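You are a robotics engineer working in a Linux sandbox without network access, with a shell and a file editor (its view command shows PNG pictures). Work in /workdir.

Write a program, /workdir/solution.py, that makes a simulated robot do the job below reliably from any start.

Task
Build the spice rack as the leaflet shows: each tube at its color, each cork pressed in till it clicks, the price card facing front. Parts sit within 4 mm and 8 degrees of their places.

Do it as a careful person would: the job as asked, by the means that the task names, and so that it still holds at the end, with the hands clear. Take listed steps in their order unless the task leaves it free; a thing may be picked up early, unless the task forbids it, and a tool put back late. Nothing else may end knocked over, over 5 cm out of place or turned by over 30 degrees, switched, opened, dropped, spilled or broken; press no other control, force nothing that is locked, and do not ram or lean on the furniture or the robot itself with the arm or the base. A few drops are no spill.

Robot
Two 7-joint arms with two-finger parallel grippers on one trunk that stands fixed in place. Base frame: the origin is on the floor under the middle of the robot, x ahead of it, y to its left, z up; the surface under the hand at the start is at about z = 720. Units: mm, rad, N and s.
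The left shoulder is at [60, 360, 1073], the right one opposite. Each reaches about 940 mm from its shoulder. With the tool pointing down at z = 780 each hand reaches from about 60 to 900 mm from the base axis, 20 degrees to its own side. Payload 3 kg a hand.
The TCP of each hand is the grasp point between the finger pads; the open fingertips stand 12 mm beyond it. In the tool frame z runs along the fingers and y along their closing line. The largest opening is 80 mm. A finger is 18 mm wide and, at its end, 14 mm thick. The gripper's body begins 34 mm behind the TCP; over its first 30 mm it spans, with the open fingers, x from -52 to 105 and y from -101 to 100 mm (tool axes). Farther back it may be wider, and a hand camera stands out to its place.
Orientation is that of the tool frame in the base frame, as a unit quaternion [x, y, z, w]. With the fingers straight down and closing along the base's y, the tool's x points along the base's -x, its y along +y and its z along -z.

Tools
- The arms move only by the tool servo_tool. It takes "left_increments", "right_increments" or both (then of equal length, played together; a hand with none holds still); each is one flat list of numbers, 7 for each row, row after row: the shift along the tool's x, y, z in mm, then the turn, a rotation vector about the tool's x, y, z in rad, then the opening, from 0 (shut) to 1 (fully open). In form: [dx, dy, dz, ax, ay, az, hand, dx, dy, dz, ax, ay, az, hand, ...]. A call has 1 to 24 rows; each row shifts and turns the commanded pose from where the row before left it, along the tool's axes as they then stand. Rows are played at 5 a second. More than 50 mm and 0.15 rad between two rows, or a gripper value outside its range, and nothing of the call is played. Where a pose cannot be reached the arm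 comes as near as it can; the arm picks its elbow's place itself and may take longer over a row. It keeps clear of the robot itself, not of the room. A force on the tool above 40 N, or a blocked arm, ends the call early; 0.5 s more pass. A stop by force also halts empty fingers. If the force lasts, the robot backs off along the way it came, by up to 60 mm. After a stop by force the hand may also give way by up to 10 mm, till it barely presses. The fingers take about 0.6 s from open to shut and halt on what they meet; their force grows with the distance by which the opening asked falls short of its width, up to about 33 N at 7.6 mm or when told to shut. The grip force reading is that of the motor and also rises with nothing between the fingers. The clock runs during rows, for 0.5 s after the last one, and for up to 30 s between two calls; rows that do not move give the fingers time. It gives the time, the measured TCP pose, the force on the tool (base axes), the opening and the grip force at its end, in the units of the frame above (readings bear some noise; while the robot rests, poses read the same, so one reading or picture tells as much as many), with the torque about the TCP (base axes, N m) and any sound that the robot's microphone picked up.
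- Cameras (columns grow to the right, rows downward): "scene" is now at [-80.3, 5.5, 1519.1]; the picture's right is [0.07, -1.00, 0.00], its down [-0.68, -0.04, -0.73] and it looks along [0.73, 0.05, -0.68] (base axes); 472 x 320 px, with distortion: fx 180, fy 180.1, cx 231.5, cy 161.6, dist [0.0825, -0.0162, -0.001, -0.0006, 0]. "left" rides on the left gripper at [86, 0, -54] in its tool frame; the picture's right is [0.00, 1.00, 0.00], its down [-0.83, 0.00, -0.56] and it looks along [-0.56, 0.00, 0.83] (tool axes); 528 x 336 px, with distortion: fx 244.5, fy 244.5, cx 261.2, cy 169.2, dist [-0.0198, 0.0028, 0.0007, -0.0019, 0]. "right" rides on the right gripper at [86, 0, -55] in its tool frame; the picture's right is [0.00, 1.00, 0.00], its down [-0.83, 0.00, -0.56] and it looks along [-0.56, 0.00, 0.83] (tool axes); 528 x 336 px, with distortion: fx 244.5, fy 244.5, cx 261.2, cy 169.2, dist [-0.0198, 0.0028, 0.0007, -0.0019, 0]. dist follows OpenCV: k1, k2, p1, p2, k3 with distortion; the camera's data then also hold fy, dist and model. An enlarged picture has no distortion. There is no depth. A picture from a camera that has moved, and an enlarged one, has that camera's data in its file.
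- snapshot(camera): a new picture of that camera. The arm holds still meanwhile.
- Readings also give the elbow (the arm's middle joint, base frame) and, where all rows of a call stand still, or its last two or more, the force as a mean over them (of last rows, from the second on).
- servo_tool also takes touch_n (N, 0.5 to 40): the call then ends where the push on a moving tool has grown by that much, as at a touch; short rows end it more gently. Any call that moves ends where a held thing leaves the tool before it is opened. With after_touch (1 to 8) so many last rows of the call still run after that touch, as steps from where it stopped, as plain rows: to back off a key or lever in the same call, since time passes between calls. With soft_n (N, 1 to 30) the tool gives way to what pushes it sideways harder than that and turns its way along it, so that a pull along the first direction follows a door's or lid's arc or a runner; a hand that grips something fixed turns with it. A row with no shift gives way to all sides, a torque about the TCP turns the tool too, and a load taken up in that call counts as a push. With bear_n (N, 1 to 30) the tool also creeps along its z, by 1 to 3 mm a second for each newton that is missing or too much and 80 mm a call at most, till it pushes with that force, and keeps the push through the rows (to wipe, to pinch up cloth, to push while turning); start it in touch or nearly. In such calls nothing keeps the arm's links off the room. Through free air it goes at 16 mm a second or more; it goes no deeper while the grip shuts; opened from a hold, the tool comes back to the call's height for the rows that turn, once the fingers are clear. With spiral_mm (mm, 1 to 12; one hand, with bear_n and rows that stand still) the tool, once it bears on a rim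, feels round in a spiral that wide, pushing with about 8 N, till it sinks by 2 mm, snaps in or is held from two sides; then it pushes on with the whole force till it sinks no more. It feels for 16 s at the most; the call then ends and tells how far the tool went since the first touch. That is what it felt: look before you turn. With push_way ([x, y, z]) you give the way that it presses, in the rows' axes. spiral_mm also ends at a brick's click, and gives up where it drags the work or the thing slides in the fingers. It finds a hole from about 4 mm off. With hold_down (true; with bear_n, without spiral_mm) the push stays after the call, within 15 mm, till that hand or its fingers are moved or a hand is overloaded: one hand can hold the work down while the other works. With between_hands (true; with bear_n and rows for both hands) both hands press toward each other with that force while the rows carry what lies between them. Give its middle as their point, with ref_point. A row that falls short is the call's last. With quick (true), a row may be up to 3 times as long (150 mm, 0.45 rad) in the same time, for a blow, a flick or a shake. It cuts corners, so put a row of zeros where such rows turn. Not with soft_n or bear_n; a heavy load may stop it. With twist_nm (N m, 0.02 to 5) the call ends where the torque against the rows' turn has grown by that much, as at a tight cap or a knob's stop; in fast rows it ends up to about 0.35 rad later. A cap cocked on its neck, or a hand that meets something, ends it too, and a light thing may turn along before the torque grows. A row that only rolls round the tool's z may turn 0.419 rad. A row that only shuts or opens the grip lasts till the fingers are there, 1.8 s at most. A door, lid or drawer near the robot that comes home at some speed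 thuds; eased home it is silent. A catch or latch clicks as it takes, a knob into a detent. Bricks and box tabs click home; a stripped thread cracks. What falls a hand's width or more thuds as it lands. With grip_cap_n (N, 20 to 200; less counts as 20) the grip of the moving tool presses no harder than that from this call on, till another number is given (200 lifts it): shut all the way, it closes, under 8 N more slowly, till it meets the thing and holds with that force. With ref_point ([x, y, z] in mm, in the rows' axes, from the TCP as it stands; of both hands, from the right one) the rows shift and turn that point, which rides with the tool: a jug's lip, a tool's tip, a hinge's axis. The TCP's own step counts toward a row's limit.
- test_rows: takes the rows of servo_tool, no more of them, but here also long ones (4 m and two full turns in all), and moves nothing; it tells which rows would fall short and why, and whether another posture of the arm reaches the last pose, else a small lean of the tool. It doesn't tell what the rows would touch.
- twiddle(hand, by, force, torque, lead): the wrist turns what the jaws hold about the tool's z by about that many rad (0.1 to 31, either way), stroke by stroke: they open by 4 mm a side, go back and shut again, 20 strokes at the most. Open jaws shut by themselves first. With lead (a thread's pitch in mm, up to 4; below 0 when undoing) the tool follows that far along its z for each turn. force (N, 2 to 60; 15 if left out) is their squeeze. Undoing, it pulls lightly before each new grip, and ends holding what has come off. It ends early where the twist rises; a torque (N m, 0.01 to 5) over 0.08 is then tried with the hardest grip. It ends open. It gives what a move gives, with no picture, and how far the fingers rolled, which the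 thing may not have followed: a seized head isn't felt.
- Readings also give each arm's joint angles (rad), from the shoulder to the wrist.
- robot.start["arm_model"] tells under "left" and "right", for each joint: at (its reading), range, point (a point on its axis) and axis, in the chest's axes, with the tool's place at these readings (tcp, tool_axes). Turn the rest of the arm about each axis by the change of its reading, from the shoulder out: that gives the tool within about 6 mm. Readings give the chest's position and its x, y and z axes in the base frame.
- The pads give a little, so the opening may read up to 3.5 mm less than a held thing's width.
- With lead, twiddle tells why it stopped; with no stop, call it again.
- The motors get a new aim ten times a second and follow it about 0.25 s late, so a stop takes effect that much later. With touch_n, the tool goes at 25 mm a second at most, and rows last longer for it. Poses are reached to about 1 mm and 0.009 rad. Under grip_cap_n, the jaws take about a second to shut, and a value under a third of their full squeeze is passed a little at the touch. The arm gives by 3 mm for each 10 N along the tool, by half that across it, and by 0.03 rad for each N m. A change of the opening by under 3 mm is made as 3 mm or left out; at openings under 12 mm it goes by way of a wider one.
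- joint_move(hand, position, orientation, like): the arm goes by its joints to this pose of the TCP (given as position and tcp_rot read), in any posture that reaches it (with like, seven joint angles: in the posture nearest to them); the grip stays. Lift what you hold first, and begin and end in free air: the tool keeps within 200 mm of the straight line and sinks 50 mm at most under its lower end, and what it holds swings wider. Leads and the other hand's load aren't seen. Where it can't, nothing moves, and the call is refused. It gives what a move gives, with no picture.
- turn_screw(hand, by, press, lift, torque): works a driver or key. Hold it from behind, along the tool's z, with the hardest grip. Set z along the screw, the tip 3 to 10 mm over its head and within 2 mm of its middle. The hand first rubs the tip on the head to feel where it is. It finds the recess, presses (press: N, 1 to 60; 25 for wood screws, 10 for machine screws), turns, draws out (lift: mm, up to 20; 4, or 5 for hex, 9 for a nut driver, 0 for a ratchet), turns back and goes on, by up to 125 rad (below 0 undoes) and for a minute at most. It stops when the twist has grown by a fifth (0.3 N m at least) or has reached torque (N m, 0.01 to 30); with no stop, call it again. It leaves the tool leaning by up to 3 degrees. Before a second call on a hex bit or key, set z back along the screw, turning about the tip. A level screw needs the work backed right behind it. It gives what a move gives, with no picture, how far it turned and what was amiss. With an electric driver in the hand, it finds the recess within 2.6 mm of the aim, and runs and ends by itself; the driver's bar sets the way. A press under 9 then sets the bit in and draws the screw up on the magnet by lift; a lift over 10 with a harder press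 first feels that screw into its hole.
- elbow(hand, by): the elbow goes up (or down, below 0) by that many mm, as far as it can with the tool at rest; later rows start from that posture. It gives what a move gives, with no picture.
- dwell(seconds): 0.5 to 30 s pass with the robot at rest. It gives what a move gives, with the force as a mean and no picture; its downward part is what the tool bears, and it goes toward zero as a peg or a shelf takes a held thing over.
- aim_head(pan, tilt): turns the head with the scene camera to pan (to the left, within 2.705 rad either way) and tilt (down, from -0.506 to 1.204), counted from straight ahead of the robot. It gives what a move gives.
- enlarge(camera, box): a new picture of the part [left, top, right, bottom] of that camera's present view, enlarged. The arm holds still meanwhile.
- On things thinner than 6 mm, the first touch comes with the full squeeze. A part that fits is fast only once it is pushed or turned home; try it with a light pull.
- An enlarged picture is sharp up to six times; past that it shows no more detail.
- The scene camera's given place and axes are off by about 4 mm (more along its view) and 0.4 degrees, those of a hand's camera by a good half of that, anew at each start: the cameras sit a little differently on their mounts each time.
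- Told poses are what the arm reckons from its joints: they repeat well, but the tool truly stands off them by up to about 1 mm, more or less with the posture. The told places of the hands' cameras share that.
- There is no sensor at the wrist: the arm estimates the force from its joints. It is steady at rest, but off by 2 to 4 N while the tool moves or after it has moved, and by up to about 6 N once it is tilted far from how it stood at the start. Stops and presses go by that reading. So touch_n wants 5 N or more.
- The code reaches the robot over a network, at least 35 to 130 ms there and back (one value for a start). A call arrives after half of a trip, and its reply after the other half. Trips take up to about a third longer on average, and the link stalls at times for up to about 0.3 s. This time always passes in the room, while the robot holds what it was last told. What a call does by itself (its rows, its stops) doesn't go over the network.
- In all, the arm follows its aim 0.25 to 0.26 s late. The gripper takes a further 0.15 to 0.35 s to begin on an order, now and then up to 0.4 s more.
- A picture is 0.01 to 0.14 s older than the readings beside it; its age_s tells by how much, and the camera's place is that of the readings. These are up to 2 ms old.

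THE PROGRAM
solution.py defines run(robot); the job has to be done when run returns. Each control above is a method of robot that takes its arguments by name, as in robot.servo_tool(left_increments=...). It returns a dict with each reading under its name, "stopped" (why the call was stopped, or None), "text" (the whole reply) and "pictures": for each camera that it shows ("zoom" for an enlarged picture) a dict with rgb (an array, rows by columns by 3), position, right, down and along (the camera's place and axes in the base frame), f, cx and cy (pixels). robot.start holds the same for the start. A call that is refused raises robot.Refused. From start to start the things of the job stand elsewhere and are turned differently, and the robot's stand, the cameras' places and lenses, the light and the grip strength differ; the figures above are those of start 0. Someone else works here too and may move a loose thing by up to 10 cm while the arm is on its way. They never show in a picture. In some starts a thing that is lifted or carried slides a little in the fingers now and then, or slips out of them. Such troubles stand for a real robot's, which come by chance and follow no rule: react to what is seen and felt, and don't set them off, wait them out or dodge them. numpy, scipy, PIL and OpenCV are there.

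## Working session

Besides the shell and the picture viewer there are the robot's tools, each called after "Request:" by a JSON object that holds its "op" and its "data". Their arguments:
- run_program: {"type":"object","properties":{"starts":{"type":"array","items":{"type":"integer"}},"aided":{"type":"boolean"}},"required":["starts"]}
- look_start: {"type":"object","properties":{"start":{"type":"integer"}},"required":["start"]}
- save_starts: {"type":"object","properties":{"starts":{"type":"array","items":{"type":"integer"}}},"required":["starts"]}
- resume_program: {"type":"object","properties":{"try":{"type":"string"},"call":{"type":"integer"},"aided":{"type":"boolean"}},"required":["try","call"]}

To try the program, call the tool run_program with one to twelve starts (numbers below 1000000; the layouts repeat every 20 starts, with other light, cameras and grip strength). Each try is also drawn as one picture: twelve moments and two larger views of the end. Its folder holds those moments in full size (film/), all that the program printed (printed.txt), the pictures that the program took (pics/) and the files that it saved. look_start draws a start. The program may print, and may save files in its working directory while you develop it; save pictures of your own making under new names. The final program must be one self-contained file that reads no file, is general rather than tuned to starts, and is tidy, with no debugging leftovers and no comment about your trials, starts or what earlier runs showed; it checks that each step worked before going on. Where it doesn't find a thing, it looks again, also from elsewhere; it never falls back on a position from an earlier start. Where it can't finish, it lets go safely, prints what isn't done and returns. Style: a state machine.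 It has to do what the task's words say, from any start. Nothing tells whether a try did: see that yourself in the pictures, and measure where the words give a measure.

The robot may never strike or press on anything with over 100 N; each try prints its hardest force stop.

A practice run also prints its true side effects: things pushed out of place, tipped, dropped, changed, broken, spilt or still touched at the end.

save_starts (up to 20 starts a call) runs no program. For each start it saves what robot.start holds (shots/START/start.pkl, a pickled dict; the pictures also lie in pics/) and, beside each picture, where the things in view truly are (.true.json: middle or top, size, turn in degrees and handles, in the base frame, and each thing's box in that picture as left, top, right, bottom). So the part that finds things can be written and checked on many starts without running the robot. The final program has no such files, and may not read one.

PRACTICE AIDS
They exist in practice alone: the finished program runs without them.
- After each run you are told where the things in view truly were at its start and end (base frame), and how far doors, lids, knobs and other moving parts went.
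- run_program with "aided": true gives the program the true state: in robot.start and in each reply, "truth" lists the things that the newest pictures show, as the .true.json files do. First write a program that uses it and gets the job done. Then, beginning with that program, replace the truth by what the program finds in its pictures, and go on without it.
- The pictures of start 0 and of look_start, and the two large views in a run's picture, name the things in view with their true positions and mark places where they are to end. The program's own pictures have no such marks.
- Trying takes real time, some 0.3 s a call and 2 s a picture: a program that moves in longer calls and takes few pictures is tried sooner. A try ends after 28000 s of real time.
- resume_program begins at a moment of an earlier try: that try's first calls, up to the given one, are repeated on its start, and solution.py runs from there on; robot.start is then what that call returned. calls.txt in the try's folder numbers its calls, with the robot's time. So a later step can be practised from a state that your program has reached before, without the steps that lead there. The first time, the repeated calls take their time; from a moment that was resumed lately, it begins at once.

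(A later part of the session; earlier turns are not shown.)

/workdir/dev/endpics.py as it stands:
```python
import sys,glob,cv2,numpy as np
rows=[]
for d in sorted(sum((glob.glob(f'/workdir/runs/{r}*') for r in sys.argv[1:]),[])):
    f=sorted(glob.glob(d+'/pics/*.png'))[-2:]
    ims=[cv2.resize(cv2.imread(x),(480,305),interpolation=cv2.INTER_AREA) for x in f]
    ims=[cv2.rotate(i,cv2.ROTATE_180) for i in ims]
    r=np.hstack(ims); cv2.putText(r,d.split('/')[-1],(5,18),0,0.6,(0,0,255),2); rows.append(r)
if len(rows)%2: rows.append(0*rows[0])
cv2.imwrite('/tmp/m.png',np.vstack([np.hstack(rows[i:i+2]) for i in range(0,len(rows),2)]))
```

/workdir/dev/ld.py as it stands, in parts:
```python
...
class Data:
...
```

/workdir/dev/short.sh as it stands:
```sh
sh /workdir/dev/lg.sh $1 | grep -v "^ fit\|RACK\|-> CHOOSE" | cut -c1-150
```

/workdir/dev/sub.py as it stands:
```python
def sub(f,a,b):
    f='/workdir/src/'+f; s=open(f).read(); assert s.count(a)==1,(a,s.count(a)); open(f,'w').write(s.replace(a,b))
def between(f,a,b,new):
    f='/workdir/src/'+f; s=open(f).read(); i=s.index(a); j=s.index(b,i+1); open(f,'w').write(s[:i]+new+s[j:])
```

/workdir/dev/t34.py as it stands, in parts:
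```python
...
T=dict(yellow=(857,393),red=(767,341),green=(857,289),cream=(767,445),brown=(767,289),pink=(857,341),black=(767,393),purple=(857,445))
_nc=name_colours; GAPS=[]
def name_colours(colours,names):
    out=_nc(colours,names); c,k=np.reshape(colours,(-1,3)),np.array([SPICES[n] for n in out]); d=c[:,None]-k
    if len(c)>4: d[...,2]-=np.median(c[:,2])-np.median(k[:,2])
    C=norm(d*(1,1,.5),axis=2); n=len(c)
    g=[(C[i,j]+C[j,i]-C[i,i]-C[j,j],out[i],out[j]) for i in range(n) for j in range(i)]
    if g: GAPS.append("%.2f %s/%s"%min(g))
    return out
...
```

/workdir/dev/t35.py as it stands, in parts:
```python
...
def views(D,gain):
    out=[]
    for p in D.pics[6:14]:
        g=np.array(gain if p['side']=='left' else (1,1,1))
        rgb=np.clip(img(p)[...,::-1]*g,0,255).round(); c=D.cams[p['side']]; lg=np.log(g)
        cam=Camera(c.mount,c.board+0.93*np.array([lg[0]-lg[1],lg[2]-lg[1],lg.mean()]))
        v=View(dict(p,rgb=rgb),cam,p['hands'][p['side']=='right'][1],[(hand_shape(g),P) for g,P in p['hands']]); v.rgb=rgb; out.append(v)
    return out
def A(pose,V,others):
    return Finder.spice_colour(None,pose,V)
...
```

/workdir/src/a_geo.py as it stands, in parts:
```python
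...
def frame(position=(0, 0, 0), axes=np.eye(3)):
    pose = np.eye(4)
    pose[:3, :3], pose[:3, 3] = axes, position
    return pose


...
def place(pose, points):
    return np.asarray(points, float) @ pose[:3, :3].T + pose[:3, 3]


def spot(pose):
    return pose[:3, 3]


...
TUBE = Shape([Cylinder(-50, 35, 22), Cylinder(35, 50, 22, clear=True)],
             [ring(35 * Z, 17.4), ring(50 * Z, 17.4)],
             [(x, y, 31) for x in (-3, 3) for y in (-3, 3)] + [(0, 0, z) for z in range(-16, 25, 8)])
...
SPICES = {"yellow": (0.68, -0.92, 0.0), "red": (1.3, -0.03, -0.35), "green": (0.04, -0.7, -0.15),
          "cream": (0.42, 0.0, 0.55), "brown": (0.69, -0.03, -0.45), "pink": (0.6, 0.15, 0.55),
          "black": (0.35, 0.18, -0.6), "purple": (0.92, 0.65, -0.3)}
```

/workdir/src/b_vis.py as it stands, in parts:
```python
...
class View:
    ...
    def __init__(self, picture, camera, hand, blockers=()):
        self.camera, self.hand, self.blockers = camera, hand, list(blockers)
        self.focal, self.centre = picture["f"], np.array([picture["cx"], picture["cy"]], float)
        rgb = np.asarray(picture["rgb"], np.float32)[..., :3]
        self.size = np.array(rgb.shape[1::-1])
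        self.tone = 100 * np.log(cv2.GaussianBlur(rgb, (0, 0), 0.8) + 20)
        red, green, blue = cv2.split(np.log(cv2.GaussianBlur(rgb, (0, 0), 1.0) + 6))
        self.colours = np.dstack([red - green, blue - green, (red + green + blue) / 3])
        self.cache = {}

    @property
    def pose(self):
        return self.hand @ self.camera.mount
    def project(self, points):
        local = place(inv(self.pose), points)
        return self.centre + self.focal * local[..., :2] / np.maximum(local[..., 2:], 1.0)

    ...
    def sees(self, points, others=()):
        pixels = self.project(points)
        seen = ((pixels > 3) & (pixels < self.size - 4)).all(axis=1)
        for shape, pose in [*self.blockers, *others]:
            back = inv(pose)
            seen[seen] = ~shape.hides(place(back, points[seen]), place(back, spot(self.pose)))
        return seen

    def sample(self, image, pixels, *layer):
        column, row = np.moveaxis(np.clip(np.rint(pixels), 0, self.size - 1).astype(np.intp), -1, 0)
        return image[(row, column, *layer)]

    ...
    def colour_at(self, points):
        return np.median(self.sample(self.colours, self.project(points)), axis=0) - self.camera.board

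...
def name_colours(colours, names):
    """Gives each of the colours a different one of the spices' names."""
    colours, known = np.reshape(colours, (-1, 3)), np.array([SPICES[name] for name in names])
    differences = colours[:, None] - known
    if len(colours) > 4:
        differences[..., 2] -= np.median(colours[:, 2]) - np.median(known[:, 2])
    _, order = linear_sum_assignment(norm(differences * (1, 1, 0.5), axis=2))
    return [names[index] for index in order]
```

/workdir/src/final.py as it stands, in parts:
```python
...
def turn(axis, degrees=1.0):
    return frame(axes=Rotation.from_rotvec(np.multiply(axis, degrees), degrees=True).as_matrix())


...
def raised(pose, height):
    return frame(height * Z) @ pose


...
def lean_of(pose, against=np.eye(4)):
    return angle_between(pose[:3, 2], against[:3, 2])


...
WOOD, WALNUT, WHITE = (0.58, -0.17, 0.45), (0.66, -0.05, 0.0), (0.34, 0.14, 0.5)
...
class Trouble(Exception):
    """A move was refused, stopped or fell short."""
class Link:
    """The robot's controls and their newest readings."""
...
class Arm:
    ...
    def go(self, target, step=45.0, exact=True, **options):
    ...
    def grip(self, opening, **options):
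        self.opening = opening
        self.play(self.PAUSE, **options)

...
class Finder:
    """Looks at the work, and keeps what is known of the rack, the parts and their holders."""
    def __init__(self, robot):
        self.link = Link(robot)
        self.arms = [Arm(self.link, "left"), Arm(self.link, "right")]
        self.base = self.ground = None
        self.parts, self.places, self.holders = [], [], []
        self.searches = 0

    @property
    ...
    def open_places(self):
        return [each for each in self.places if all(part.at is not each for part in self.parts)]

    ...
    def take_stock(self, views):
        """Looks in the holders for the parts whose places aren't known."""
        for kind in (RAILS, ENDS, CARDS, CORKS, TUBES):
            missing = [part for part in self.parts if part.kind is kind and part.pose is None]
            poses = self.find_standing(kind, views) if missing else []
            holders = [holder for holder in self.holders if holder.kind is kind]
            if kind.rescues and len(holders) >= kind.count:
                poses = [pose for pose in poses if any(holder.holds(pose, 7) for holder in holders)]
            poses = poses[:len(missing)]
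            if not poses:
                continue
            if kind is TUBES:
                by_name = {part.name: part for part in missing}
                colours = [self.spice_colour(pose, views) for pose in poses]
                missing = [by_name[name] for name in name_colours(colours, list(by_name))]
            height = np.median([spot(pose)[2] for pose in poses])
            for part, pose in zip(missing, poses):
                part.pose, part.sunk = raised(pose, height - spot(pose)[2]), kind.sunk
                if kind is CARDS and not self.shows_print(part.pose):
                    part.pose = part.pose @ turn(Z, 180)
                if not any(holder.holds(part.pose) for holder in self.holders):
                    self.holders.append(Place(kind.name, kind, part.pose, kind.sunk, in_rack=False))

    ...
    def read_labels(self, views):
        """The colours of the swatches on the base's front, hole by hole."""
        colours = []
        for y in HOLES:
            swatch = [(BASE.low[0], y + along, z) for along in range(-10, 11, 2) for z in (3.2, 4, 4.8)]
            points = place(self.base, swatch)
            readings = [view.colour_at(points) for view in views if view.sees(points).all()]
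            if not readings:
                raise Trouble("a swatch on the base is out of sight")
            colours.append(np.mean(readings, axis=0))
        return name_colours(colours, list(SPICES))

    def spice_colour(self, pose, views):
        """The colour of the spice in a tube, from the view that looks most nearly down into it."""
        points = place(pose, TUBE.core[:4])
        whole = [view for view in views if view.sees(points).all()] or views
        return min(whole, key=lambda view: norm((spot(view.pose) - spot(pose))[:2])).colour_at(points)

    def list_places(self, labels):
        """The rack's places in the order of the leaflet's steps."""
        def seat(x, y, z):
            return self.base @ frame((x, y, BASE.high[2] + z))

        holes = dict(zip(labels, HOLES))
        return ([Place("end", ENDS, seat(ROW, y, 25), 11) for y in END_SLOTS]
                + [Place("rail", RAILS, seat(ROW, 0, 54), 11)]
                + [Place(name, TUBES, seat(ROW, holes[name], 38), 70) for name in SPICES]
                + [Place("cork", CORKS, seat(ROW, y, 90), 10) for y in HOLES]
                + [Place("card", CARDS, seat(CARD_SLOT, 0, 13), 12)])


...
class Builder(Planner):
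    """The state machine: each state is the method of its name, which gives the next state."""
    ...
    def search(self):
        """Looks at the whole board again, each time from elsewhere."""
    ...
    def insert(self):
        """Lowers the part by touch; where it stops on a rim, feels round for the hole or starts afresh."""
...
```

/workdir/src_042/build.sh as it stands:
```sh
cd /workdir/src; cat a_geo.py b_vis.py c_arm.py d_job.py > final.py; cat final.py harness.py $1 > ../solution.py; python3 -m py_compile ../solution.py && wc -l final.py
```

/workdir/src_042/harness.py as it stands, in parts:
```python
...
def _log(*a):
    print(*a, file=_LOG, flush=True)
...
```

```bash
cd /workdir && cat > dev/t37.py <<'EOF'
exec(open('dev/t35.py').read().split("for run in sys")[0])
def D_(pose,V,others,lift=0.0):
    V=sorted(V,key=lambda v:norm((spot(v.pose)-spot(pose))[:2]))
    for k,pts in enumerate((TUBE.core[:4],TUBE.core[4:])):
        pts=place(pose,pts)
        for v in V:
            ok=v.sees(pts,others)&(v.sample(v.rgb,v.project(pts)).max(axis=1)<250)
            if ok.sum()>2: return v.colour_at(pts[ok])+k*lift*Z
    return A(pose,V,others)
def E_(pose,V,others): return D_(pose,V,others,0.4)
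K=np.array([SPICES[n] for n in T])*(1,1,.5); N=list(T)
for run in sys.argv[1:]:
  D=Data(run); P={n:frame((*T[n],778.5)) for n in T}
  for gain in ((1,1,1),(1.3,1.3,1.3),(1.7,1.7,1.7),(2.1,2.1,2.1),(1.45,1,.74),(.7,1,1.4),(.55,.55,.55)):
    if run.endswith('115') and gain!=(1,1,1): continue
    V=views(D,gain); res=[]
    for F in (A,D_,E_):
        M=np.array([F(P[n],V,[(TUBE,P[m]) for m in T if m!=n]) for n in T])*(1,1,.5)
        g=min(((M[i]-M[j])@(K[i]-K[j])/norm(K[i]-K[j])**2,N[i],N[j]) for i in range(8) for j in range(i))
        ok=list(linear_sum_assignment(((M[:,None]-K)**2).sum(axis=2))[1])==list(range(8))
        res.append(('' if ok else 'WRONG ')+"%.2f %s/%s"%g)
    print(run[4:],gain,res)
EOF
python3 dev/t37.py 046_start1009 046_start115 040_start41 046_start1000
```

```text
start1009 (1, 1, 1) ['0.45 purple/brown', '0.45 purple/brown', '0.45 purple/brown']
start1009 (1.3, 1.3, 1.3) ['0.45 purple/brown', '0.35 pink/brown', '0.45 cream/yellow']
start1009 (1.7, 1.7, 1.7) ['0.05 pink/cream', '0.26 brown/cream', '0.41 pink/cream']
start1009 (2.1, 2.1, 2.1) ['WRONG -0.00 pink/cream', '0.26 brown/red', '0.29 brown/red']
start1009 (1.45, 1, 0.74) ['0.45 purple/brown', '0.30 brown/cream', '0.38 cream/yellow']
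start1009 (0.7, 1, 1.4) ['0.45 purple/brown', '0.45 purple/brown', '0.45 purple/brown']
start1009 (0.55, 0.55, 0.55) ['0.43 purple/brown', '0.43 purple/brown', '0.43 purple/brown']
start115 (1, 1, 1) ['0.44 purple/brown', 'WRONG -0.23 pink/brown', '0.12 pink/brown']
start41 (1, 1, 1) ['0.48 purple/brown', '0.48 purple/brown', '0.48 purple/brown']
start41 (1.3, 1.3, 1.3) ['0.49 purple/brown', '0.49 purple/brown', '0.49 purple/brown']
start41 (1.7, 1.7, 1.7) ['0.49 purple/brown', '0.16 pink/brown', '0.42 cream/yellow']
start41 (2.1, 2.1, 2.1) ['0.25 pink/cream', 'WRONG -0.15 pink/brown', '0.19 pink/brown']
start41 (1.45, 1, 0.74) ['0.48 purple/brown', '0.26 pink/brown', '0.42 pink/cream']
start41 (0.7, 1, 1.4) ['0.48 purple/brown', '0.48 purple/brown', '0.48 purple/brown']
start41 (0.55, 0.55, 0.55) ['0.44 purple/brown', '0.44 purple/brown', '0.44 purple/brown']
start1000 (1, 1, 1) ['0.47 black/brown', '0.47 black/brown', '0.47 black/brown']
start1000 (1.3, 1.3, 1.3) ['WRONG -0.01 pink/cream', '0.35 cream/yellow', '0.35 cream/yellow']
start1000 (1.7, 1.7, 1.7) ['WRONG -0.00 pink/cream', 'WRONG -0.16 pink/brown', '0.04 pink/cream']
start1000 (2.1, 2.1, 2.1) ['WRONG 0.00 pink/cream', 'WRONG -0.12 pink/brown', '0.05 pink/cream']
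start1000 (1.45, 1, 0.74) ['0.50 black/brown', 'WRONG -0.15 pink/brown', '0.19 pink/brown']
start1000 (0.7, 1, 1.4) ['0.42 black/brown', '0.36 pink/brown', '0.42 black/brown']
start1000 (0.55, 0.55, 0.55) ['0.45 black/brown', '0.45 black/brown', '0.45 black/brown']
```

```bash
cd /workdir && python3 - <<'EOF'
s=open('dev/t37.py').read()
s=s.replace("v.sample(v.rgb,v.project(pts)).max(axis=1)<250","v.sample(v.rgb,v.project(pts))[:,1]<TH").replace("def D_(pose,V,others,lift=0.0):","def D_(pose,V,others,lift=0.5,TH=245):").replace("return D_(pose,V,others,0.4)","return D_(pose,V,others,0.6,230)").replace("(1.3,1.3,1.3),(1.7,1.7,1.7),(2.1,2.1,2.1),(1.45,1,.74),(.7,1,1.4),(.55,.55,.55)","(1.2,1.2,1.2),(1.35,1.35,1.35),(1.5,1.5,1.5),(1.75,1.75,1.75),(2.1,2.1,2.1),(1.45,1,.74)")
open('dev/t37.py','w').write(s)
EOF
python3 dev/t37.py 046_start1009 046_start115 040_start41 046_start1000 038_start108
```

```text
start1009 (1, 1, 1) ['0.45 purple/brown', '0.45 purple/brown', '0.45 purple/brown']
start1009 (1.2, 1.2, 1.2) ['0.46 purple/brown', '0.46 purple/brown', '0.46 purple/brown']
start1009 (1.35, 1.35, 1.35) ['0.46 purple/brown', '0.46 purple/brown', '0.46 purple/brown']
start1009 (1.5, 1.5, 1.5) ['0.39 pink/cream', '0.39 pink/cream', '0.47 purple/brown']
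start1009 (1.75, 1.75, 1.75) ['0.02 pink/cream', '0.39 cream/yellow', '0.39 cream/yellow']
start1009 (2.1, 2.1, 2.1) ['WRONG -0.00 pink/cream', '0.42 pink/cream', '0.42 pink/cream']
start1009 (1.45, 1, 0.74) ['0.45 purple/brown', '0.45 purple/brown', '0.45 purple/brown']
start115 (1, 1, 1) ['0.44 purple/brown', '0.44 purple/brown', '0.44 purple/brown']
start41 (1, 1, 1) ['0.48 purple/brown', '0.48 purple/brown', '0.48 purple/brown']
start41 (1.2, 1.2, 1.2) ['0.49 purple/brown', '0.49 purple/brown', '0.49 purple/brown']
start41 (1.35, 1.35, 1.35) ['0.49 purple/brown', '0.49 purple/brown', '0.49 purple/brown']
start41 (1.5, 1.5, 1.5) ['0.49 purple/brown', '0.49 purple/brown', '0.49 purple/brown']
start41 (1.75, 1.75, 1.75) ['0.50 purple/brown', '0.50 purple/brown', '0.46 pink/cream']
start41 (2.1, 2.1, 2.1) ['0.25 pink/cream', '0.47 cream/yellow', '0.10 pink/cream']
start41 (1.45, 1, 0.74) ['0.48 purple/brown', '0.48 purple/brown', '0.48 purple/brown']
start1000 (1, 1, 1) ['0.47 black/brown', '0.47 black/brown', '0.47 black/brown']
start1000 (1.2, 1.2, 1.2) ['0.31 pink/cream', '0.47 black/brown', '0.47 black/brown']
start1000 (1.35, 1.35, 1.35) ['WRONG -0.03 pink/cream', '0.47 black/brown', '0.35 cream/yellow']
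start1000 (1.5, 1.5, 1.5) ['0.00 pink/cream', '0.34 cream/yellow', '0.29 pink/yellow']
start1000 (1.75, 1.75, 1.75) ['WRONG -0.00 pink/cream', '0.04 pink/cream', '0.04 pink/cream']
start1000 (2.1, 2.1, 2.1) ['WRONG 0.00 pink/cream', '0.05 pink/cream', '0.05 pink/cream']
start1000 (1.45, 1, 0.74) ['0.50 black/brown', '0.50 black/brown', '0.28 pink/cream']
start108 (1, 1, 1) ['0.31 purple/brown', '0.31 purple/brown', '0.31 purple/brown']
start108 (1.2, 1.2, 1.2) ['0.32 purple/brown', '0.32 purple/brown', '0.32 purple/brown']
start108 (1.35, 1.35, 1.35) ['0.24 pink/cream', '0.32 purple/brown', '0.32 purple/brown']
start108 (1.5, 1.5, 1.5) ['0.00 pink/cream', '0.29 pink/brown', '0.25 cream/yellow']
start108 (1.75, 1.75, 1.75) ['0.00 pink/cream', '0.26 cream/yellow', '0.26 cream/yellow']
start108 (2.1, 2.1, 2.1) ['WRONG 0.00 pink/cream', '0.08 pink/cream', '0.08 pink/cream']
start108 (1.45, 1, 0.74) ['0.31 purple/brown', '0.31 purple/brown', '0.31 purple/brown']
```

```bash
cd /workdir && cat > /tmp/e6.py <<'EOF'
import sys; sys.path.insert(0,'/workdir/dev')
from sub import *
sub('b_vis.py','''        self.cache = {}

    @property
    def pose(self):''','''        self.exposed = rgb[..., 1] < 245    # not burnt out
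        self.cache = {}

    @property
    def pose(self):''')
between('b_vis.py','    colours, known = np.reshape(colours','    return [names[index]','''    differences = np.reshape(colours, (-1, 1, 3)) - [SPICES[name] for name in names]
    _, order = linear_sum_assignment(differences ** 2 @ (1, 1, 0.25))
''')
between('d_job.py','    def spice_colour(','    def list_places(','''    def spice_colour(self, pose, poses, views):
        """The colour in one of some tubes: from most nearly above or, if burnt out there, from the side."""
        views = sorted(views, key=lambda view: norm((spot(view.pose) - spot(pose))[:2]))
        others = [(TUBE, other) for other in poses if other is not pose]
        for (core, shade), view in itertools.product(((TUBE.core[:4], 0), (TUBE.core[4:], 0.5)), views):
            points = place(pose, core)
            points = points[view.sees(points, others) & view.sample(view.exposed, view.project(points))]
            if len(points) > 2:
                return view.colour_at(points) + (0, 0, shade)
        return WHITE

''')
sub('d_job.py','self.spice_colour(pose, views) for pose in poses','self.spice_colour(pose, poses, views) for pose in poses')
EOF
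python3 /tmp/e6.py; cat > src/x_cam.py <<'EOF'
import os as _os
def _ticket():
    for i in range(100):
        try: _os.mkdir(f"/tmp/camticket{i}"); return i
        except FileExistsError: pass
_FAULTS = [dict(left=1.7, right=0.55), dict(left=(0.7, 1, 1.4), right=(1.45, 1, 0.74)), dict(left=1.8, right=1.7), dict(left=(1.2, 0.82, 1.2), right=(0.7, 1, 1.4))][_ticket() % 4]
_log("ticket", _FAULTS)
_picture = Link.picture
def _picture2(self, side, box):
    p = dict(_picture(self, side, box)); p["rgb"] = np.clip(np.asarray(p["rgb"]) * np.array(_FAULTS[side]), 0, 255).round().astype(np.uint8); return p
Link.picture = _picture2
EOF
rm -rf /tmp/camticket*; sh src/build.sh x_cam.py; awk 'length>110{print FILENAME": "FNR}' src/final.py
python3 - <<'EOF'
s=open('/workdir/dev/t34.py').read()
i=s.index("    if len(c)>4"); j=s.index("    if g: GAPS")
s=s[:i]+"    M,K=c*(1,1,.5),k*(1,1,.5); n=len(c)\n    g=[((M[i]-M[j])@(K[i]-K[j])/norm(K[i]-K[j])**2,out[i],out[j]) for i in range(n) for j in range(i)]\n"+s[j:]
open('/workdir/dev/t34.py','w').write(s)
EOF
(python3 dev/t34.py "[(r,{}) for r in ('046_start115','046_start1000','037_start100','037_start101','037_start102','037_start103','037_start104','037_start105')]+[('046_start1009',{'l':(1.8,1.8,1.8)})]" > /tmp/a1.txt & python3 dev/t34.py "[(r,{}) for r in ('046_start2023','046_start1009','038_start106','038_start107','038_start108','038_start109','038_start110','038_start111')]+[('038_start108',{'l':(1.6,1.6,1.6)})]" > /tmp/a2.txt; wait); cut -d' ' -f1,2,7- /tmp/a1.txt /tmp/a2.txt | cut -c5-130
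```

```text
1620 final.py
start115 {} 737.58] labels ok [] ['0.93 black/green', '0.46 purple/brown'] card 0 26s
start1000 {} 739.29] labels ok [] ['0.84 pink/red', '0.42 purple/brown'] card 0 26s
start100 {} 738.05] labels ok [] ['0.92 purple/pink', '0.44 purple/brown'] card 0 25s
start101 {} 738.11] labels ok [] ['0.80 pink/red', '0.35 brown/purple'] card 0 24s
start102 {} 738.07] labels ok [] ['0.97 pink/brown', '0.28 purple/brown'] card 0 25s
start103 {} 736.49] labels ok [] ['0.97 pink/brown', '0.32 purple/brown'] card 0 26s
start104 {} 739.27] labels ok [] ['0.97 green/yellow', '0.49 black/brown'] card -1 27s
start105 {} 738.67] labels ok [] ['0.94 pink/red', '0.47 purple/brown'] card 0 26s
start1009 {'l': [811.94  69.52 738.48] labels ok [] ['0.95 pink/brown', '0.36 purple/brown'] card 0 28s
start2023 {} 737.71] labels ok [] ['1.06 pink/brown', '0.42 purple/brown'] card 0 26s
start1009 {} 737.54] labels ok [] ['0.93 pink/brown', '0.36 brown/purple'] card 0 27s
start106 {} 737.79] labels ok [] ['0.91 pink/brown', '0.39 purple/brown'] card 0 27s
start107 {}  739.13] labels ok [] ['0.94 pink/red', '0.32 purple/brown'] card 0 28s
start108 {} 738.8 ] labels ok [] ['0.69 purple/pink', '0.44 purple/brown'] card 0 26s
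start109 {} 737.06] labels ok [] ['0.76 purple/pink', '0.33 purple/brown'] card 1 26s
start110 {}  737.17] labels ok [] ['0.97 pink/brown', '0.35 purple/brown'] card 0 26s
start111 {} 737.43] labels ok [] ['0.97 pink/brown', '0.38 purple/brown'] card 0 26s
start108 {'l': [811.5   70.03 738.84] labels ok [] ['0.71 purple/pink', '0.26 yellow/pink'] card 0 26s
```

```bash
cd /workdir && cat > dev/t38.py <<'EOF'
exec(open('dev/t35.py').read().split("for run in sys")[0])
import re,os
M=[]
for d in sorted(glob.glob('runs/03[789]*')+glob.glob('runs/04[06]*')):
    D=Data(d[5:]); V=views(D,(1,1,1)); text=open(D.dir+'/log.txt').read()
    P=[frame([float(v) for v in re.search(rf"  part {n} \[(.*?)\]",text)[1].split()]) for n in T]
    M.append([Finder.spice_colour(None,p,P,V) for p in P])
M=np.array(M); print(len(M))
for i,n in enumerate(T): print(f"{n:7s}",SPICES[n],'med',np.median(M[:,i],axis=0),'min',M[:,i].min(axis=0),'max',M[:,i].max(axis=0))
EOF
python3 dev/t38.py
```

```text
26
yellow  (0.68, -0.92, 0.0) med [ 0.62 -0.72  0.38] min [ 0.54 -0.8   0.25] max [ 0.67 -0.58  0.5 ]
red     (1.3, -0.03, -0.35) med [ 1.26  0.09 -0.12] min [ 1.16  0.07 -0.25] max [1.31 0.13 0.13]
green   (0.04, -0.7, -0.15) med [ 0.04 -0.45  0.16] min [ 0.01 -0.53  0.08] max [ 0.07 -0.27  0.29]
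cream   (0.42, 0.0, 0.55) med [0.36 0.06 0.74] min [0.28 0.03 0.58] max [0.39 0.09 0.89]
brown   (0.69, -0.03, -0.45) med [0.5  0.13 0.04] min [ 0.46  0.11 -0.08] max [0.54 0.14 0.17]
pink    (0.6, 0.15, 0.55) med [0.56 0.17 0.78] min [0.44 0.17 0.65] max [0.6 0.2 0.9]
black   (0.35, 0.18, -0.6) med [ 0.34  0.23 -0.42] min [ 0.32  0.21 -0.51] max [ 0.38  0.24 -0.21]
purple  (0.92, 0.65, -0.3) med [0.6  0.38 0.09] min [ 0.53  0.34 -0.01] max [0.66 0.45 0.23]
```

Request:
{"op": "run_program", "data": {"starts": [46,47,48,49], "aided": true}}

```text
start 46: the program ran to its end; ended at 860 s after 520 calls; force stops 0; side effects: none; picture: runs/047_start46/film.png
truly, at the start (base frame, mm): dark rack end middle [672.0, 305.0, 767.0], turned -90.0 degrees; dark rack end middle [672.0, 375.0, 767.0], turned -90.0 degrees; holed rack rail middle [677.0, 70.0, 745.0], turned -90.0 degrees; yellow turmeric tube middle [857.0, 393.0, 779.0], turned -90.0 degrees; red paprika tube middle [767.0, 341.0, 779.0], turned -90.0 degrees; green matcha tube middle [857.0, 289.0, 779.0], turned -90.0 degrees; cream garlic tube middle [767.0, 445.0, 779.0], turned -90.0 degrees; brown cacao tube middle [767.0, 289.0, 779.0], turned -90.0 degrees; pink rock salt tube middle [857.0, 341.0, 779.0], turned -90.0 degrees; black nigella tube middle [767.0, 393.0, 779.0], turned -90.0 degrees; purple beet tube middle [857.0, 445.0, 779.0], turned -90.0 degrees; spice price card middle [667.0, -175.0, 754.0], turned -90.0 degrees; cork stopper middle [747.0, -155.0, 744.0], turned 90.0 degrees; cork stopper middle [747.0, -207.0, 744.0], turned 90.0 degrees; cork stopper middle [747.0, -259.0, 744.0], turned 90.0 degrees; cork stopper middle [747.0, -311.0, 744.0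], turned 90.0 degrees
truly, at the end (base frame, mm): dark rack end middle [824.0, -83.0, 772.0], turned -90.0 degrees; dark rack end middle [824.0, 222.0, 772.0], turned -90.0 degrees; holed rack rail middle [824.0, 70.0, 801.0], turned -90.0 degrees; yellow turmeric tube middle [823.0, 190.0, 785.0], turned -146.0 degrees; red paprika tube middle [824.0, 155.0, 785.0], turned -144.0 degrees; green matcha tube middle [823.0, 121.0, 785.0], turned -140.0 degrees; cream garlic tube middle [825.0, 86.0, 785.0], turned -152.0 degrees; brown cacao tube middle [824.0, 52.0, 785.0], turned -139.0 degrees; pink rock salt tube middle [823.0, 18.0, 785.0], turned -145.0 degrees; black nigella tube middle [823.0, -16.0, 785.0], turned -148.0 degrees; purple beet tube middle [825.0, -49.0, 785.0], turned -152.0 degrees; spice price card middle [783.0, 70.0, 760.0], turned -90.0 degrees; cork stopper middle [823.0, 190.0, 837.0], turned 66.0 degrees; cork stopper middle [825.0, 86.0, 837.0], turned 123.0 degrees; cork stopper middle [823.0, 18.0, 837.0], turned 135.0 degrees; cork stopper middle [825.0, -49.0, 837.0], turned 139.0 degrees
the rack is built

start 47: the program ran to its end; ended at 857 s after 517 calls; force stops 0; side effects: none; picture: runs/047_start47/film.png
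truly, at the start (base frame, mm): dark rack end middle [672.0, 305.0, 767.0], turned -90.0 degrees; dark rack end middle [672.0, 375.0, 767.0], turned -90.0 degrees; holed rack rail middle [677.0, 70.0, 745.0], turned -90.0 degrees; yellow turmeric tube middle [857.0, 393.0, 779.0], turned -90.0 degrees; red paprika tube middle [767.0, 341.0, 779.0], turned -90.0 degrees; green matcha tube middle [857.0, 289.0, 779.0], turned -90.0 degrees; cream garlic tube middle [767.0, 445.0, 779.0], turned -90.0 degrees; brown cacao tube middle [767.0, 289.0, 779.0], turned -90.0 degrees; pink rock salt tube middle [857.0, 341.0, 779.0], turned -90.0 degrees; black nigella tube middle [767.0, 393.0, 779.0], turned -90.0 degrees; purple beet tube middle [857.0, 445.0, 779.0], turned -90.0 degrees; spice price card middle [667.0, -175.0, 754.0], turned -90.0 degrees; cork stopper middle [747.0, -155.0, 744.0], turned 90.0 degrees; cork stopper middle [747.0, -207.0, 744.0], turned 90.0 degrees; cork stopper middle [747.0, -259.0, 744.0], turned 90.0 degrees; cork stopper middle [747.0, -311.0, 744.0], turned 90.0 degrees
truly, at the end (base frame, mm): dark rack end middle [825.0, -81.0, 772.0], turned -90.0 degrees; dark rack end middle [824.0, 222.0, 772.0], turned -90.0 degrees; holed rack rail middle [824.0, 71.0, 801.0], turned -90.0 degrees; yellow turmeric tube middle [823.0, 190.0, 785.0], turned -146.0 degrees; red paprika tube middle [823.0, 156.0, 785.0], turned -143.0 degrees; green matcha tube middle [823.0, 122.0, 785.0], turned -135.0 degrees; cream garlic tube middle [825.0, 87.0, 785.0], turned -150.0 degrees; brown cacao tube middle [824.0, 53.0, 785.0], turned -139.0 degrees; pink rock salt tube middle [824.0, 20.0, 785.0], turned -143.0 degrees; black nigella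 tube middle [824.0, -15.0, 785.0], turned -148.0 degrees; purple beet tube middle [824.0, -49.0, 785.0], turned -151.0 degrees; spice price card middle [783.0, 70.0, 760.0], turned -90.0 degrees; cork stopper middle [823.0, 190.0, 837.0], turned 64.0 degrees; cork stopper middle [823.0, 122.0, 837.0], turned 84.0 degrees; cork stopper middle [824.0, 20.0, 837.0], turned 136.0 degrees; cork stopper middle [824.0, -15.0, 837.0], turned 136.0 degrees
the rack is built

start 48: the program ran to its end; ended at 879 s after 528 calls; force stops 0; side effects: none; picture: runs/047_start48/film.png
truly, at the start (base frame, mm): dark rack end middle [672.0, 305.0, 767.0], turned -90.0 degrees; dark rack end middle [672.0, 375.0, 767.0], turned -90.0 degrees; holed rack rail middle [677.0, 70.0, 745.0], turned -90.0 degrees; yellow turmeric tube middle [857.0, 393.0, 779.0], turned -90.0 degrees; red paprika tube middle [767.0, 341.0, 779.0], turned -90.0 degrees; green matcha tube middle [857.0, 289.0, 779.0], turned -90.0 degrees; cream garlic tube middle [767.0, 445.0, 779.0], turned -90.0 degrees; brown cacao tube middle [767.0, 289.0, 779.0], turned -90.0 degrees; pink rock salt tube middle [857.0, 341.0, 779.0], turned -90.0 degrees; black nigella tube middle [767.0, 393.0, 779.0], turned -90.0 degrees; purple beet tube middle [857.0, 445.0, 779.0], turned -90.0 degrees; spice price card middle [667.0, -175.0, 754.0], turned -90.0 degrees; cork stopper middle [747.0, -155.0, 744.0], turned 90.0 degrees; cork stopper middle [747.0, -207.0, 744.0], turned 90.0 degrees; cork stopper middle [747.0, -259.0, 744.0], turned 90.0 degrees; cork stopper middle [747.0, -311.0, 744.0], turned 90.0 degrees
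truly, at the end (base frame, mm): dark rack end middle [824.0, -82.0, 772.0], turned -90.0 degrees; dark rack end middle [824.0, 223.0, 772.0], turned -90.0 degrees; holed rack rail middle [825.0, 70.0, 801.0], turned -90.0 degrees; yellow turmeric tube middle [823.0, 190.0, 785.0], turned -146.0 degrees; red paprika tube middle [824.0, 156.0, 785.0], turned -143.0 degrees; green matcha tube middle [824.0, 122.0, 785.0], turned -140.0 degrees; cream garlic tube middle [825.0, 88.0, 785.0], turned -152.0 degrees; brown cacao tube middle [824.0, 53.0, 785.0], turned -140.0 degrees; pink rock salt tube middle [824.0, 19.0, 785.0], turned -144.0 degrees; black nigella tube middle [824.0, -15.0, 785.0], turned -149.0 degrees; purple beet tube middle [825.0, -49.0, 785.0], turned -152.0 degrees; spice price card middle [781.0, 70.0, 760.0], turned -90.0 degrees; cork stopper middle [823.0, 190.0, 837.0], turned 65.0 degrees; cork stopper middle [824.0, 122.0, 837.0], turned 82.0 degrees; cork stopper middle [824.0, 53.0, 837.0], turned 136.0 degrees; cork stopper middle [824.0, -15.0, 837.0], turned 138.0 degrees
the rack is built

start 49: the program ran to its end; ended at 835 s after 517 calls; force stops 0; side effects: none; picture: runs/047_start49/film.png
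truly, at the start (base frame, mm): dark rack end middle [672.0, 305.0, 767.0], turned -90.0 degrees; dark rack end middle [672.0, 375.0, 767.0], turned -90.0 degrees; holed rack rail middle [677.0, 70.0, 745.0], turned -90.0 degrees; yellow turmeric tube middle [857.0, 393.0, 779.0], turned -90.0 degrees; red paprika tube middle [767.0, 341.0, 779.0], turned -90.0 degrees; green matcha tube middle [857.0, 289.0, 779.0], turned -90.0 degrees; cream garlic tube middle [767.0, 445.0, 779.0], turned -90.0 degrees; brown cacao tube middle [767.0, 289.0, 779.0], turned -90.0 degrees; pink rock salt tube middle [857.0, 341.0, 779.0], turned -90.0 degrees; black nigella tube middle [767.0, 393.0, 779.0], turned -90.0 degrees; purple beet tube middle [857.0, 445.0, 779.0], turned -90.0 degrees; spice price card middle [667.0, -175.0, 754.0], turned -90.0 degrees; cork stopper middle [747.0, -155.0, 744.0], turned 90.0 degrees; cork stopper middle [747.0, -207.0, 744.0], turned 90.0 degrees; cork stopper middle [747.0, -259.0, 744.0], turned 90.0 degrees; cork stopper middle [747.0, -311.0, 744.0], turned 90.0 degrees
truly, at the end (base frame, mm): dark rack end middle [824.0, -82.0, 772.0], turned -90.0 degrees; dark rack end middle [825.0, 223.0, 772.0], turned -90.0 degrees; holed rack rail middle [824.0, 70.0, 801.0], turned -90.0 degrees; yellow turmeric tube middle [823.0, 190.0, 785.0], turned -146.0 degrees; red paprika tube middle [824.0, 156.0, 785.0], turned -144.0 degrees; green matcha tube middle [824.0, 121.0, 785.0], turned -140.0 degrees; cream garlic tube middle [824.0, 87.0, 785.0], turned -153.0 degrees; brown cacao tube middle [823.0, 52.0, 785.0], turned -140.0 degrees; pink rock salt tube middle [825.0, 18.0, 785.0], turned -144.0 degrees; black nigella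 tube middle [823.0, -15.0, 785.0], turned -149.0 degrees; purple beet tube middle [824.0, -50.0, 785.0], turned -153.0 degrees; spice price card middle [782.0, 71.0, 760.0], turned -90.0 degrees; cork stopper middle [823.0, 190.0, 837.0], turned 65.0 degrees; cork stopper middle [824.0, 121.0, 837.0], turned 78.0 degrees; cork stopper middle [823.0, 52.0, 837.0], turned 135.0 degrees; cork stopper middle [823.0, -15.0, 837.0], turned 137.0 degrees
the rack is built
```

```bash
cd /workdir && python3 dev/sm.py 047 2>/dev/null | cut -c1-160; cat > dev/mins.py <<'EOF'
import pickle,glob,numpy as np,collections,re,sys
for r in sorted(glob.glob(f'/workdir/runs/{sys.argv[1]}*')):
    best={}
    for l in open(r+'/log.txt'):
        m=re.match(r'  fit\d+ (\w+) v(\[.*?\]) s=([\d.-]+)/([\d.]+)',l)
        if m and m[1] in('TUBE','CORK','CARD','END','RAIL'): k=(m[1],m[2]); best[k]=max(best.get(k,(0,0)),(float(m[3]),float(m[4])))
    d=collections.defaultdict(list)
    for (s,v),x in best.items(): d[s].append(x)
    print(r[-7:],' '.join(f"{s} {min(x[0] for x in v):.2f}/{min(x[1] for x in v):.2f}" for s,v in d.items()))
EOF
python3 dev/mins.py 047; python3 dev/endpics.py 043
```

```text
047_start46
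ticket {'left': (1.2, 0.82, 1.2), 'right 
cardr y70 #490: #500 UNWIND right [0.255, -0.199, -0.185 h(-10,14,45) spiral[0.5,-0.3,-1.6] in-0.9 end 858.8 calls 520
047_start47
ticket {'left': 1.8, 'right': 1.7} 
endl y223 #50: h(-8,20,12) spiral[-3.4,-1.0,-10.8] in1.3 
corkr y-155 #299: h(-7,14,24) spiral[-1.3,0.5,-8.1] in-1.2 
cardr y71 #489: #499 UNWIND right [0.274, -0.202, -0.204 h(-12,16,45) in0.7 end 856.0 calls 517
047_start48
ticket {'left': 1.7, 'right': 0.55} 
cardr y70 #497: #507 UNWIND right [0.106, -0.197, -0.042 h(-9,12,45) in0.9 end 877.9 calls 528
047_start49
ticket {'left': (0.7, 1, 1.4), 'right':  
cardr y70 #485: #495 UNWIND right [0.255, -0.202, -0.185 h(-9,13,45) spiral[-0.7,0.2,-11.0] in0.2 end 834.2 calls 517
start46 END 0.66/0.83 RAIL 0.77/0.69 TUBE 0.47/0.46 CORK 0.55/0.84 CARD 0.88/0.72
start47 END 0.66/0.85 RAIL 0.69/0.58 TUBE 0.39/0.39 CORK 0.43/0.92 CARD 0.68/0.73
start48 END 0.61/0.85 RAIL 0.71/0.73 TUBE 0.47/0.41 CORK 0.54/0.99 CARD 0.84/0.78
start49 END 0.67/0.88 RAIL 0.75/0.62 TUBE 0.46/0.50 CORK 0.55/0.97 CARD 0.85/0.80
```

View /tmp/m.png

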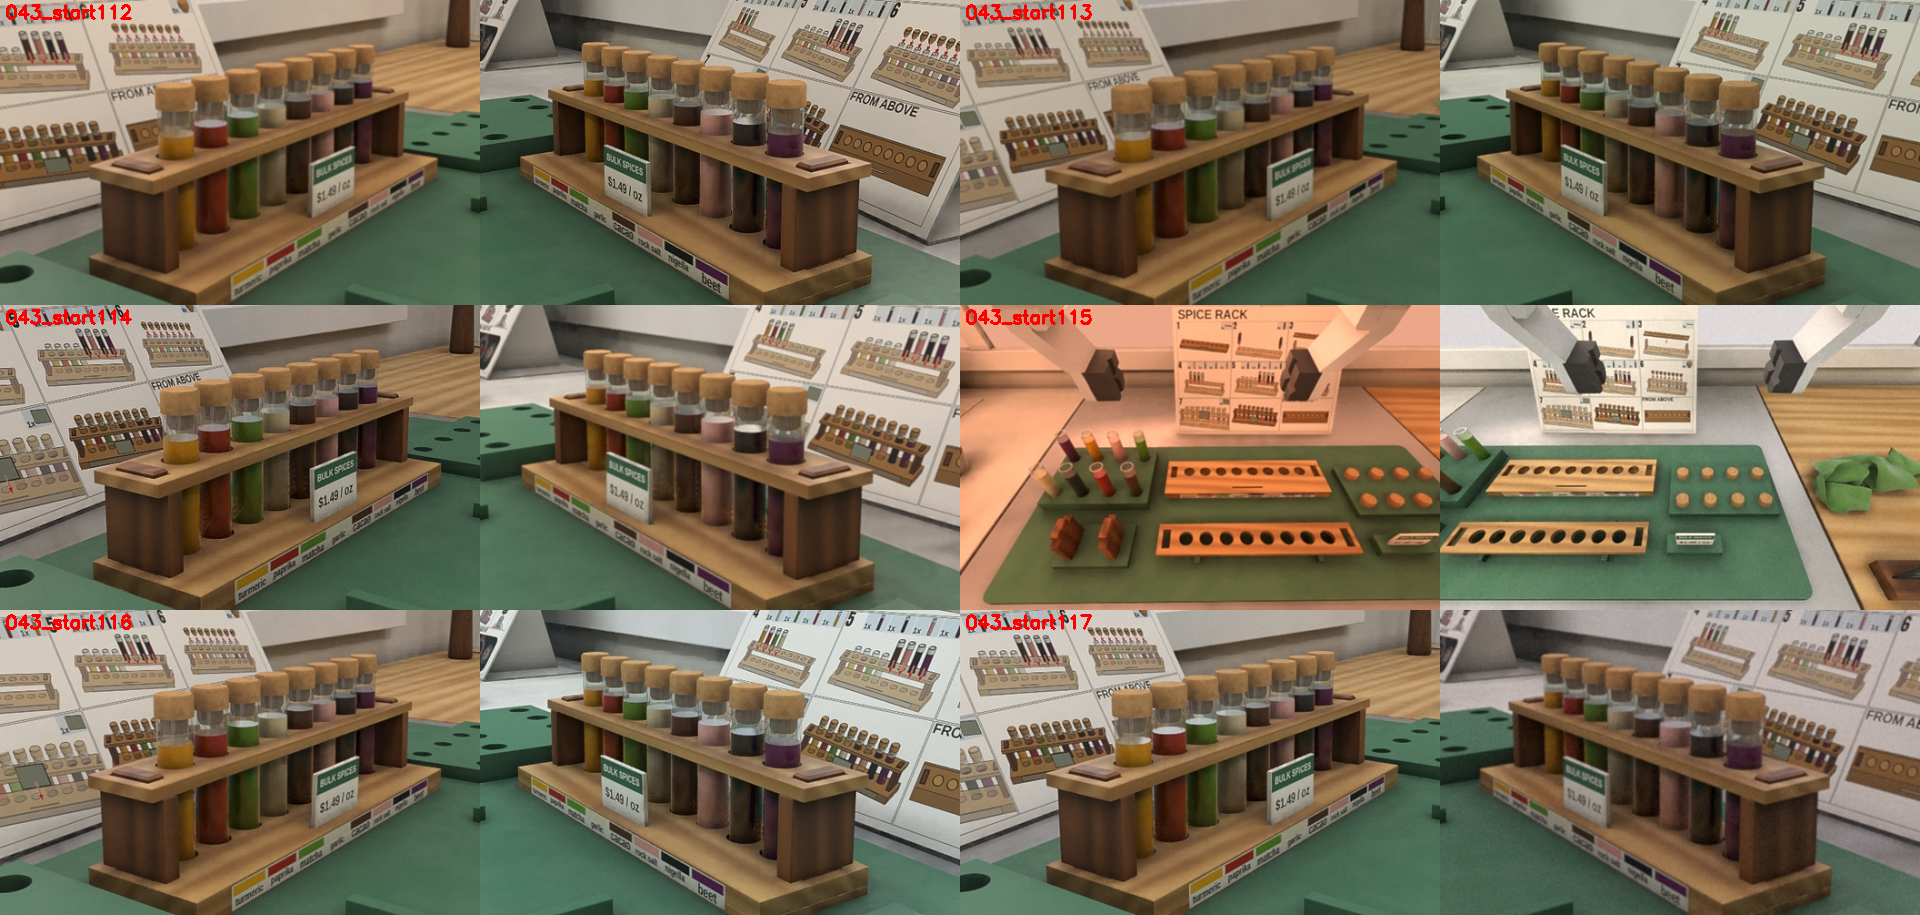

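```bash
cd /workdir && cat > /tmp/e7.py <<'EOF'
import sys; sys.path.insert(0,'/workdir/dev')
from sub import *
between('b_vis.py','def name_colours(','    _, order = linear','''def name_colours(colours, known):
    """Gives each of the colours a different one of the known colours' names."""
    differences = np.reshape(colours, (-1, 1, 3)) - list(known.values())
''')
sub('b_vis.py','return [names[index] for index in order]','return [list(known)[index] for index in order]')
sub('d_job.py','return name_colours(colours, list(SPICES))','return name_colours(colours, SPICES)')
between('d_job.py','                by_name = {part.name','            height = np.median','''                missing = self.tell_tubes(missing, poses, views)
''')
sub('d_job.py','''    def spice_colour(self''','''    def tell_tubes(self, tubes, poses, views):
        """Which of the tubes stands at each of the poses; notes their colours for the next time."""
        colours = [self.spice_colour(pose, poses, views) for pose in poses]
        names = name_colours(colours, {tube.name: self.spices[tube.name] for tube in tubes})
        self.spices.update(zip(names, colours))
        return [tube for name in names for tube in tubes if tube.name == name]

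    def spice_colour(self''')
sub('d_job.py','''        self.searches = 0
''','''        self.spices, self.searches = dict(SPICES), 0
''')
EOF
python3 /tmp/e7.py; cat > src/x_cam2.py <<'EOF'
import os as _os
def _ticket():
    for i in range(100):
        try: _os.mkdir(f"/tmp/camticket{i}"); return i
        except FileExistsError: pass
_T = _ticket()
_FAULTS = [dict(left=(1.8, 0), right=(0, 7)), dict(left=(0, 7), right=(1.8, 0))][_T] if _T < 2 else None
_log("ticket", _FAULTS)
_picture = Link.picture
_rng = np.random.default_rng(_T + 77)
def _picture2(self, side, box):
    p = dict(_picture(self, side, box)); blur, noise = _FAULTS[side]; rgb = np.asarray(p["rgb"], np.float32)
    if blur: rgb = cv2.GaussianBlur(rgb, (0, 0), blur)
    p["rgb"] = np.clip(rgb + noise * _rng.standard_normal(rgb.shape), 0, 255).round().astype(np.uint8); return p
if _FAULTS: Link.picture = _picture2
else:
    MOST_TROUBLES = 10
    _G["when"] = {int(_rng.integers(3)), *(3 + _rng.choice(8, 2, replace=False)).tolist(), *(11 + _rng.choice(9, 2, replace=False)).tolist()}
    _carry = Builder.carry
    def _carry2(self):
        job = self.job; done = 20 - len(self.open_places())
        if done in _G["when"] and not job.misses and lean_of(job.pick) < 20:
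            _G["when"].discard(done)
            up, off = _rng.uniform(35, 130), place(turn(Z, _rng.uniform(0, 360)), _rng.uniform(0, 1.5) * X)
            job.arm.go(raised(job.arm.aim, job.part.sunk + 8), 8)
            job.arm.go(frame(off + (up - job.part.sunk - 8) * Z) @ job.arm.aim, 20)
            _log("  INJECT", job.part.name, round(up), off)
            job.arm.grip(job.part.kind.width + 12); raise Trouble("lost")
        return _carry(self)
    Builder.carry = _carry2
EOF
rm -rf /tmp/camticket*; sh src/build.sh x_cam2.py; awk 'length>110{print FILENAME": "FNR}' src/final.py; python3 dev/t34.py "[('046_start115',{})]"
```

```text
1625 final.py
046_start115 {} CHOOSE [812.13  69.95 737.58] labels ok [] ['0.93 black/green', '0.46 purple/brown'] card 0 19s
```

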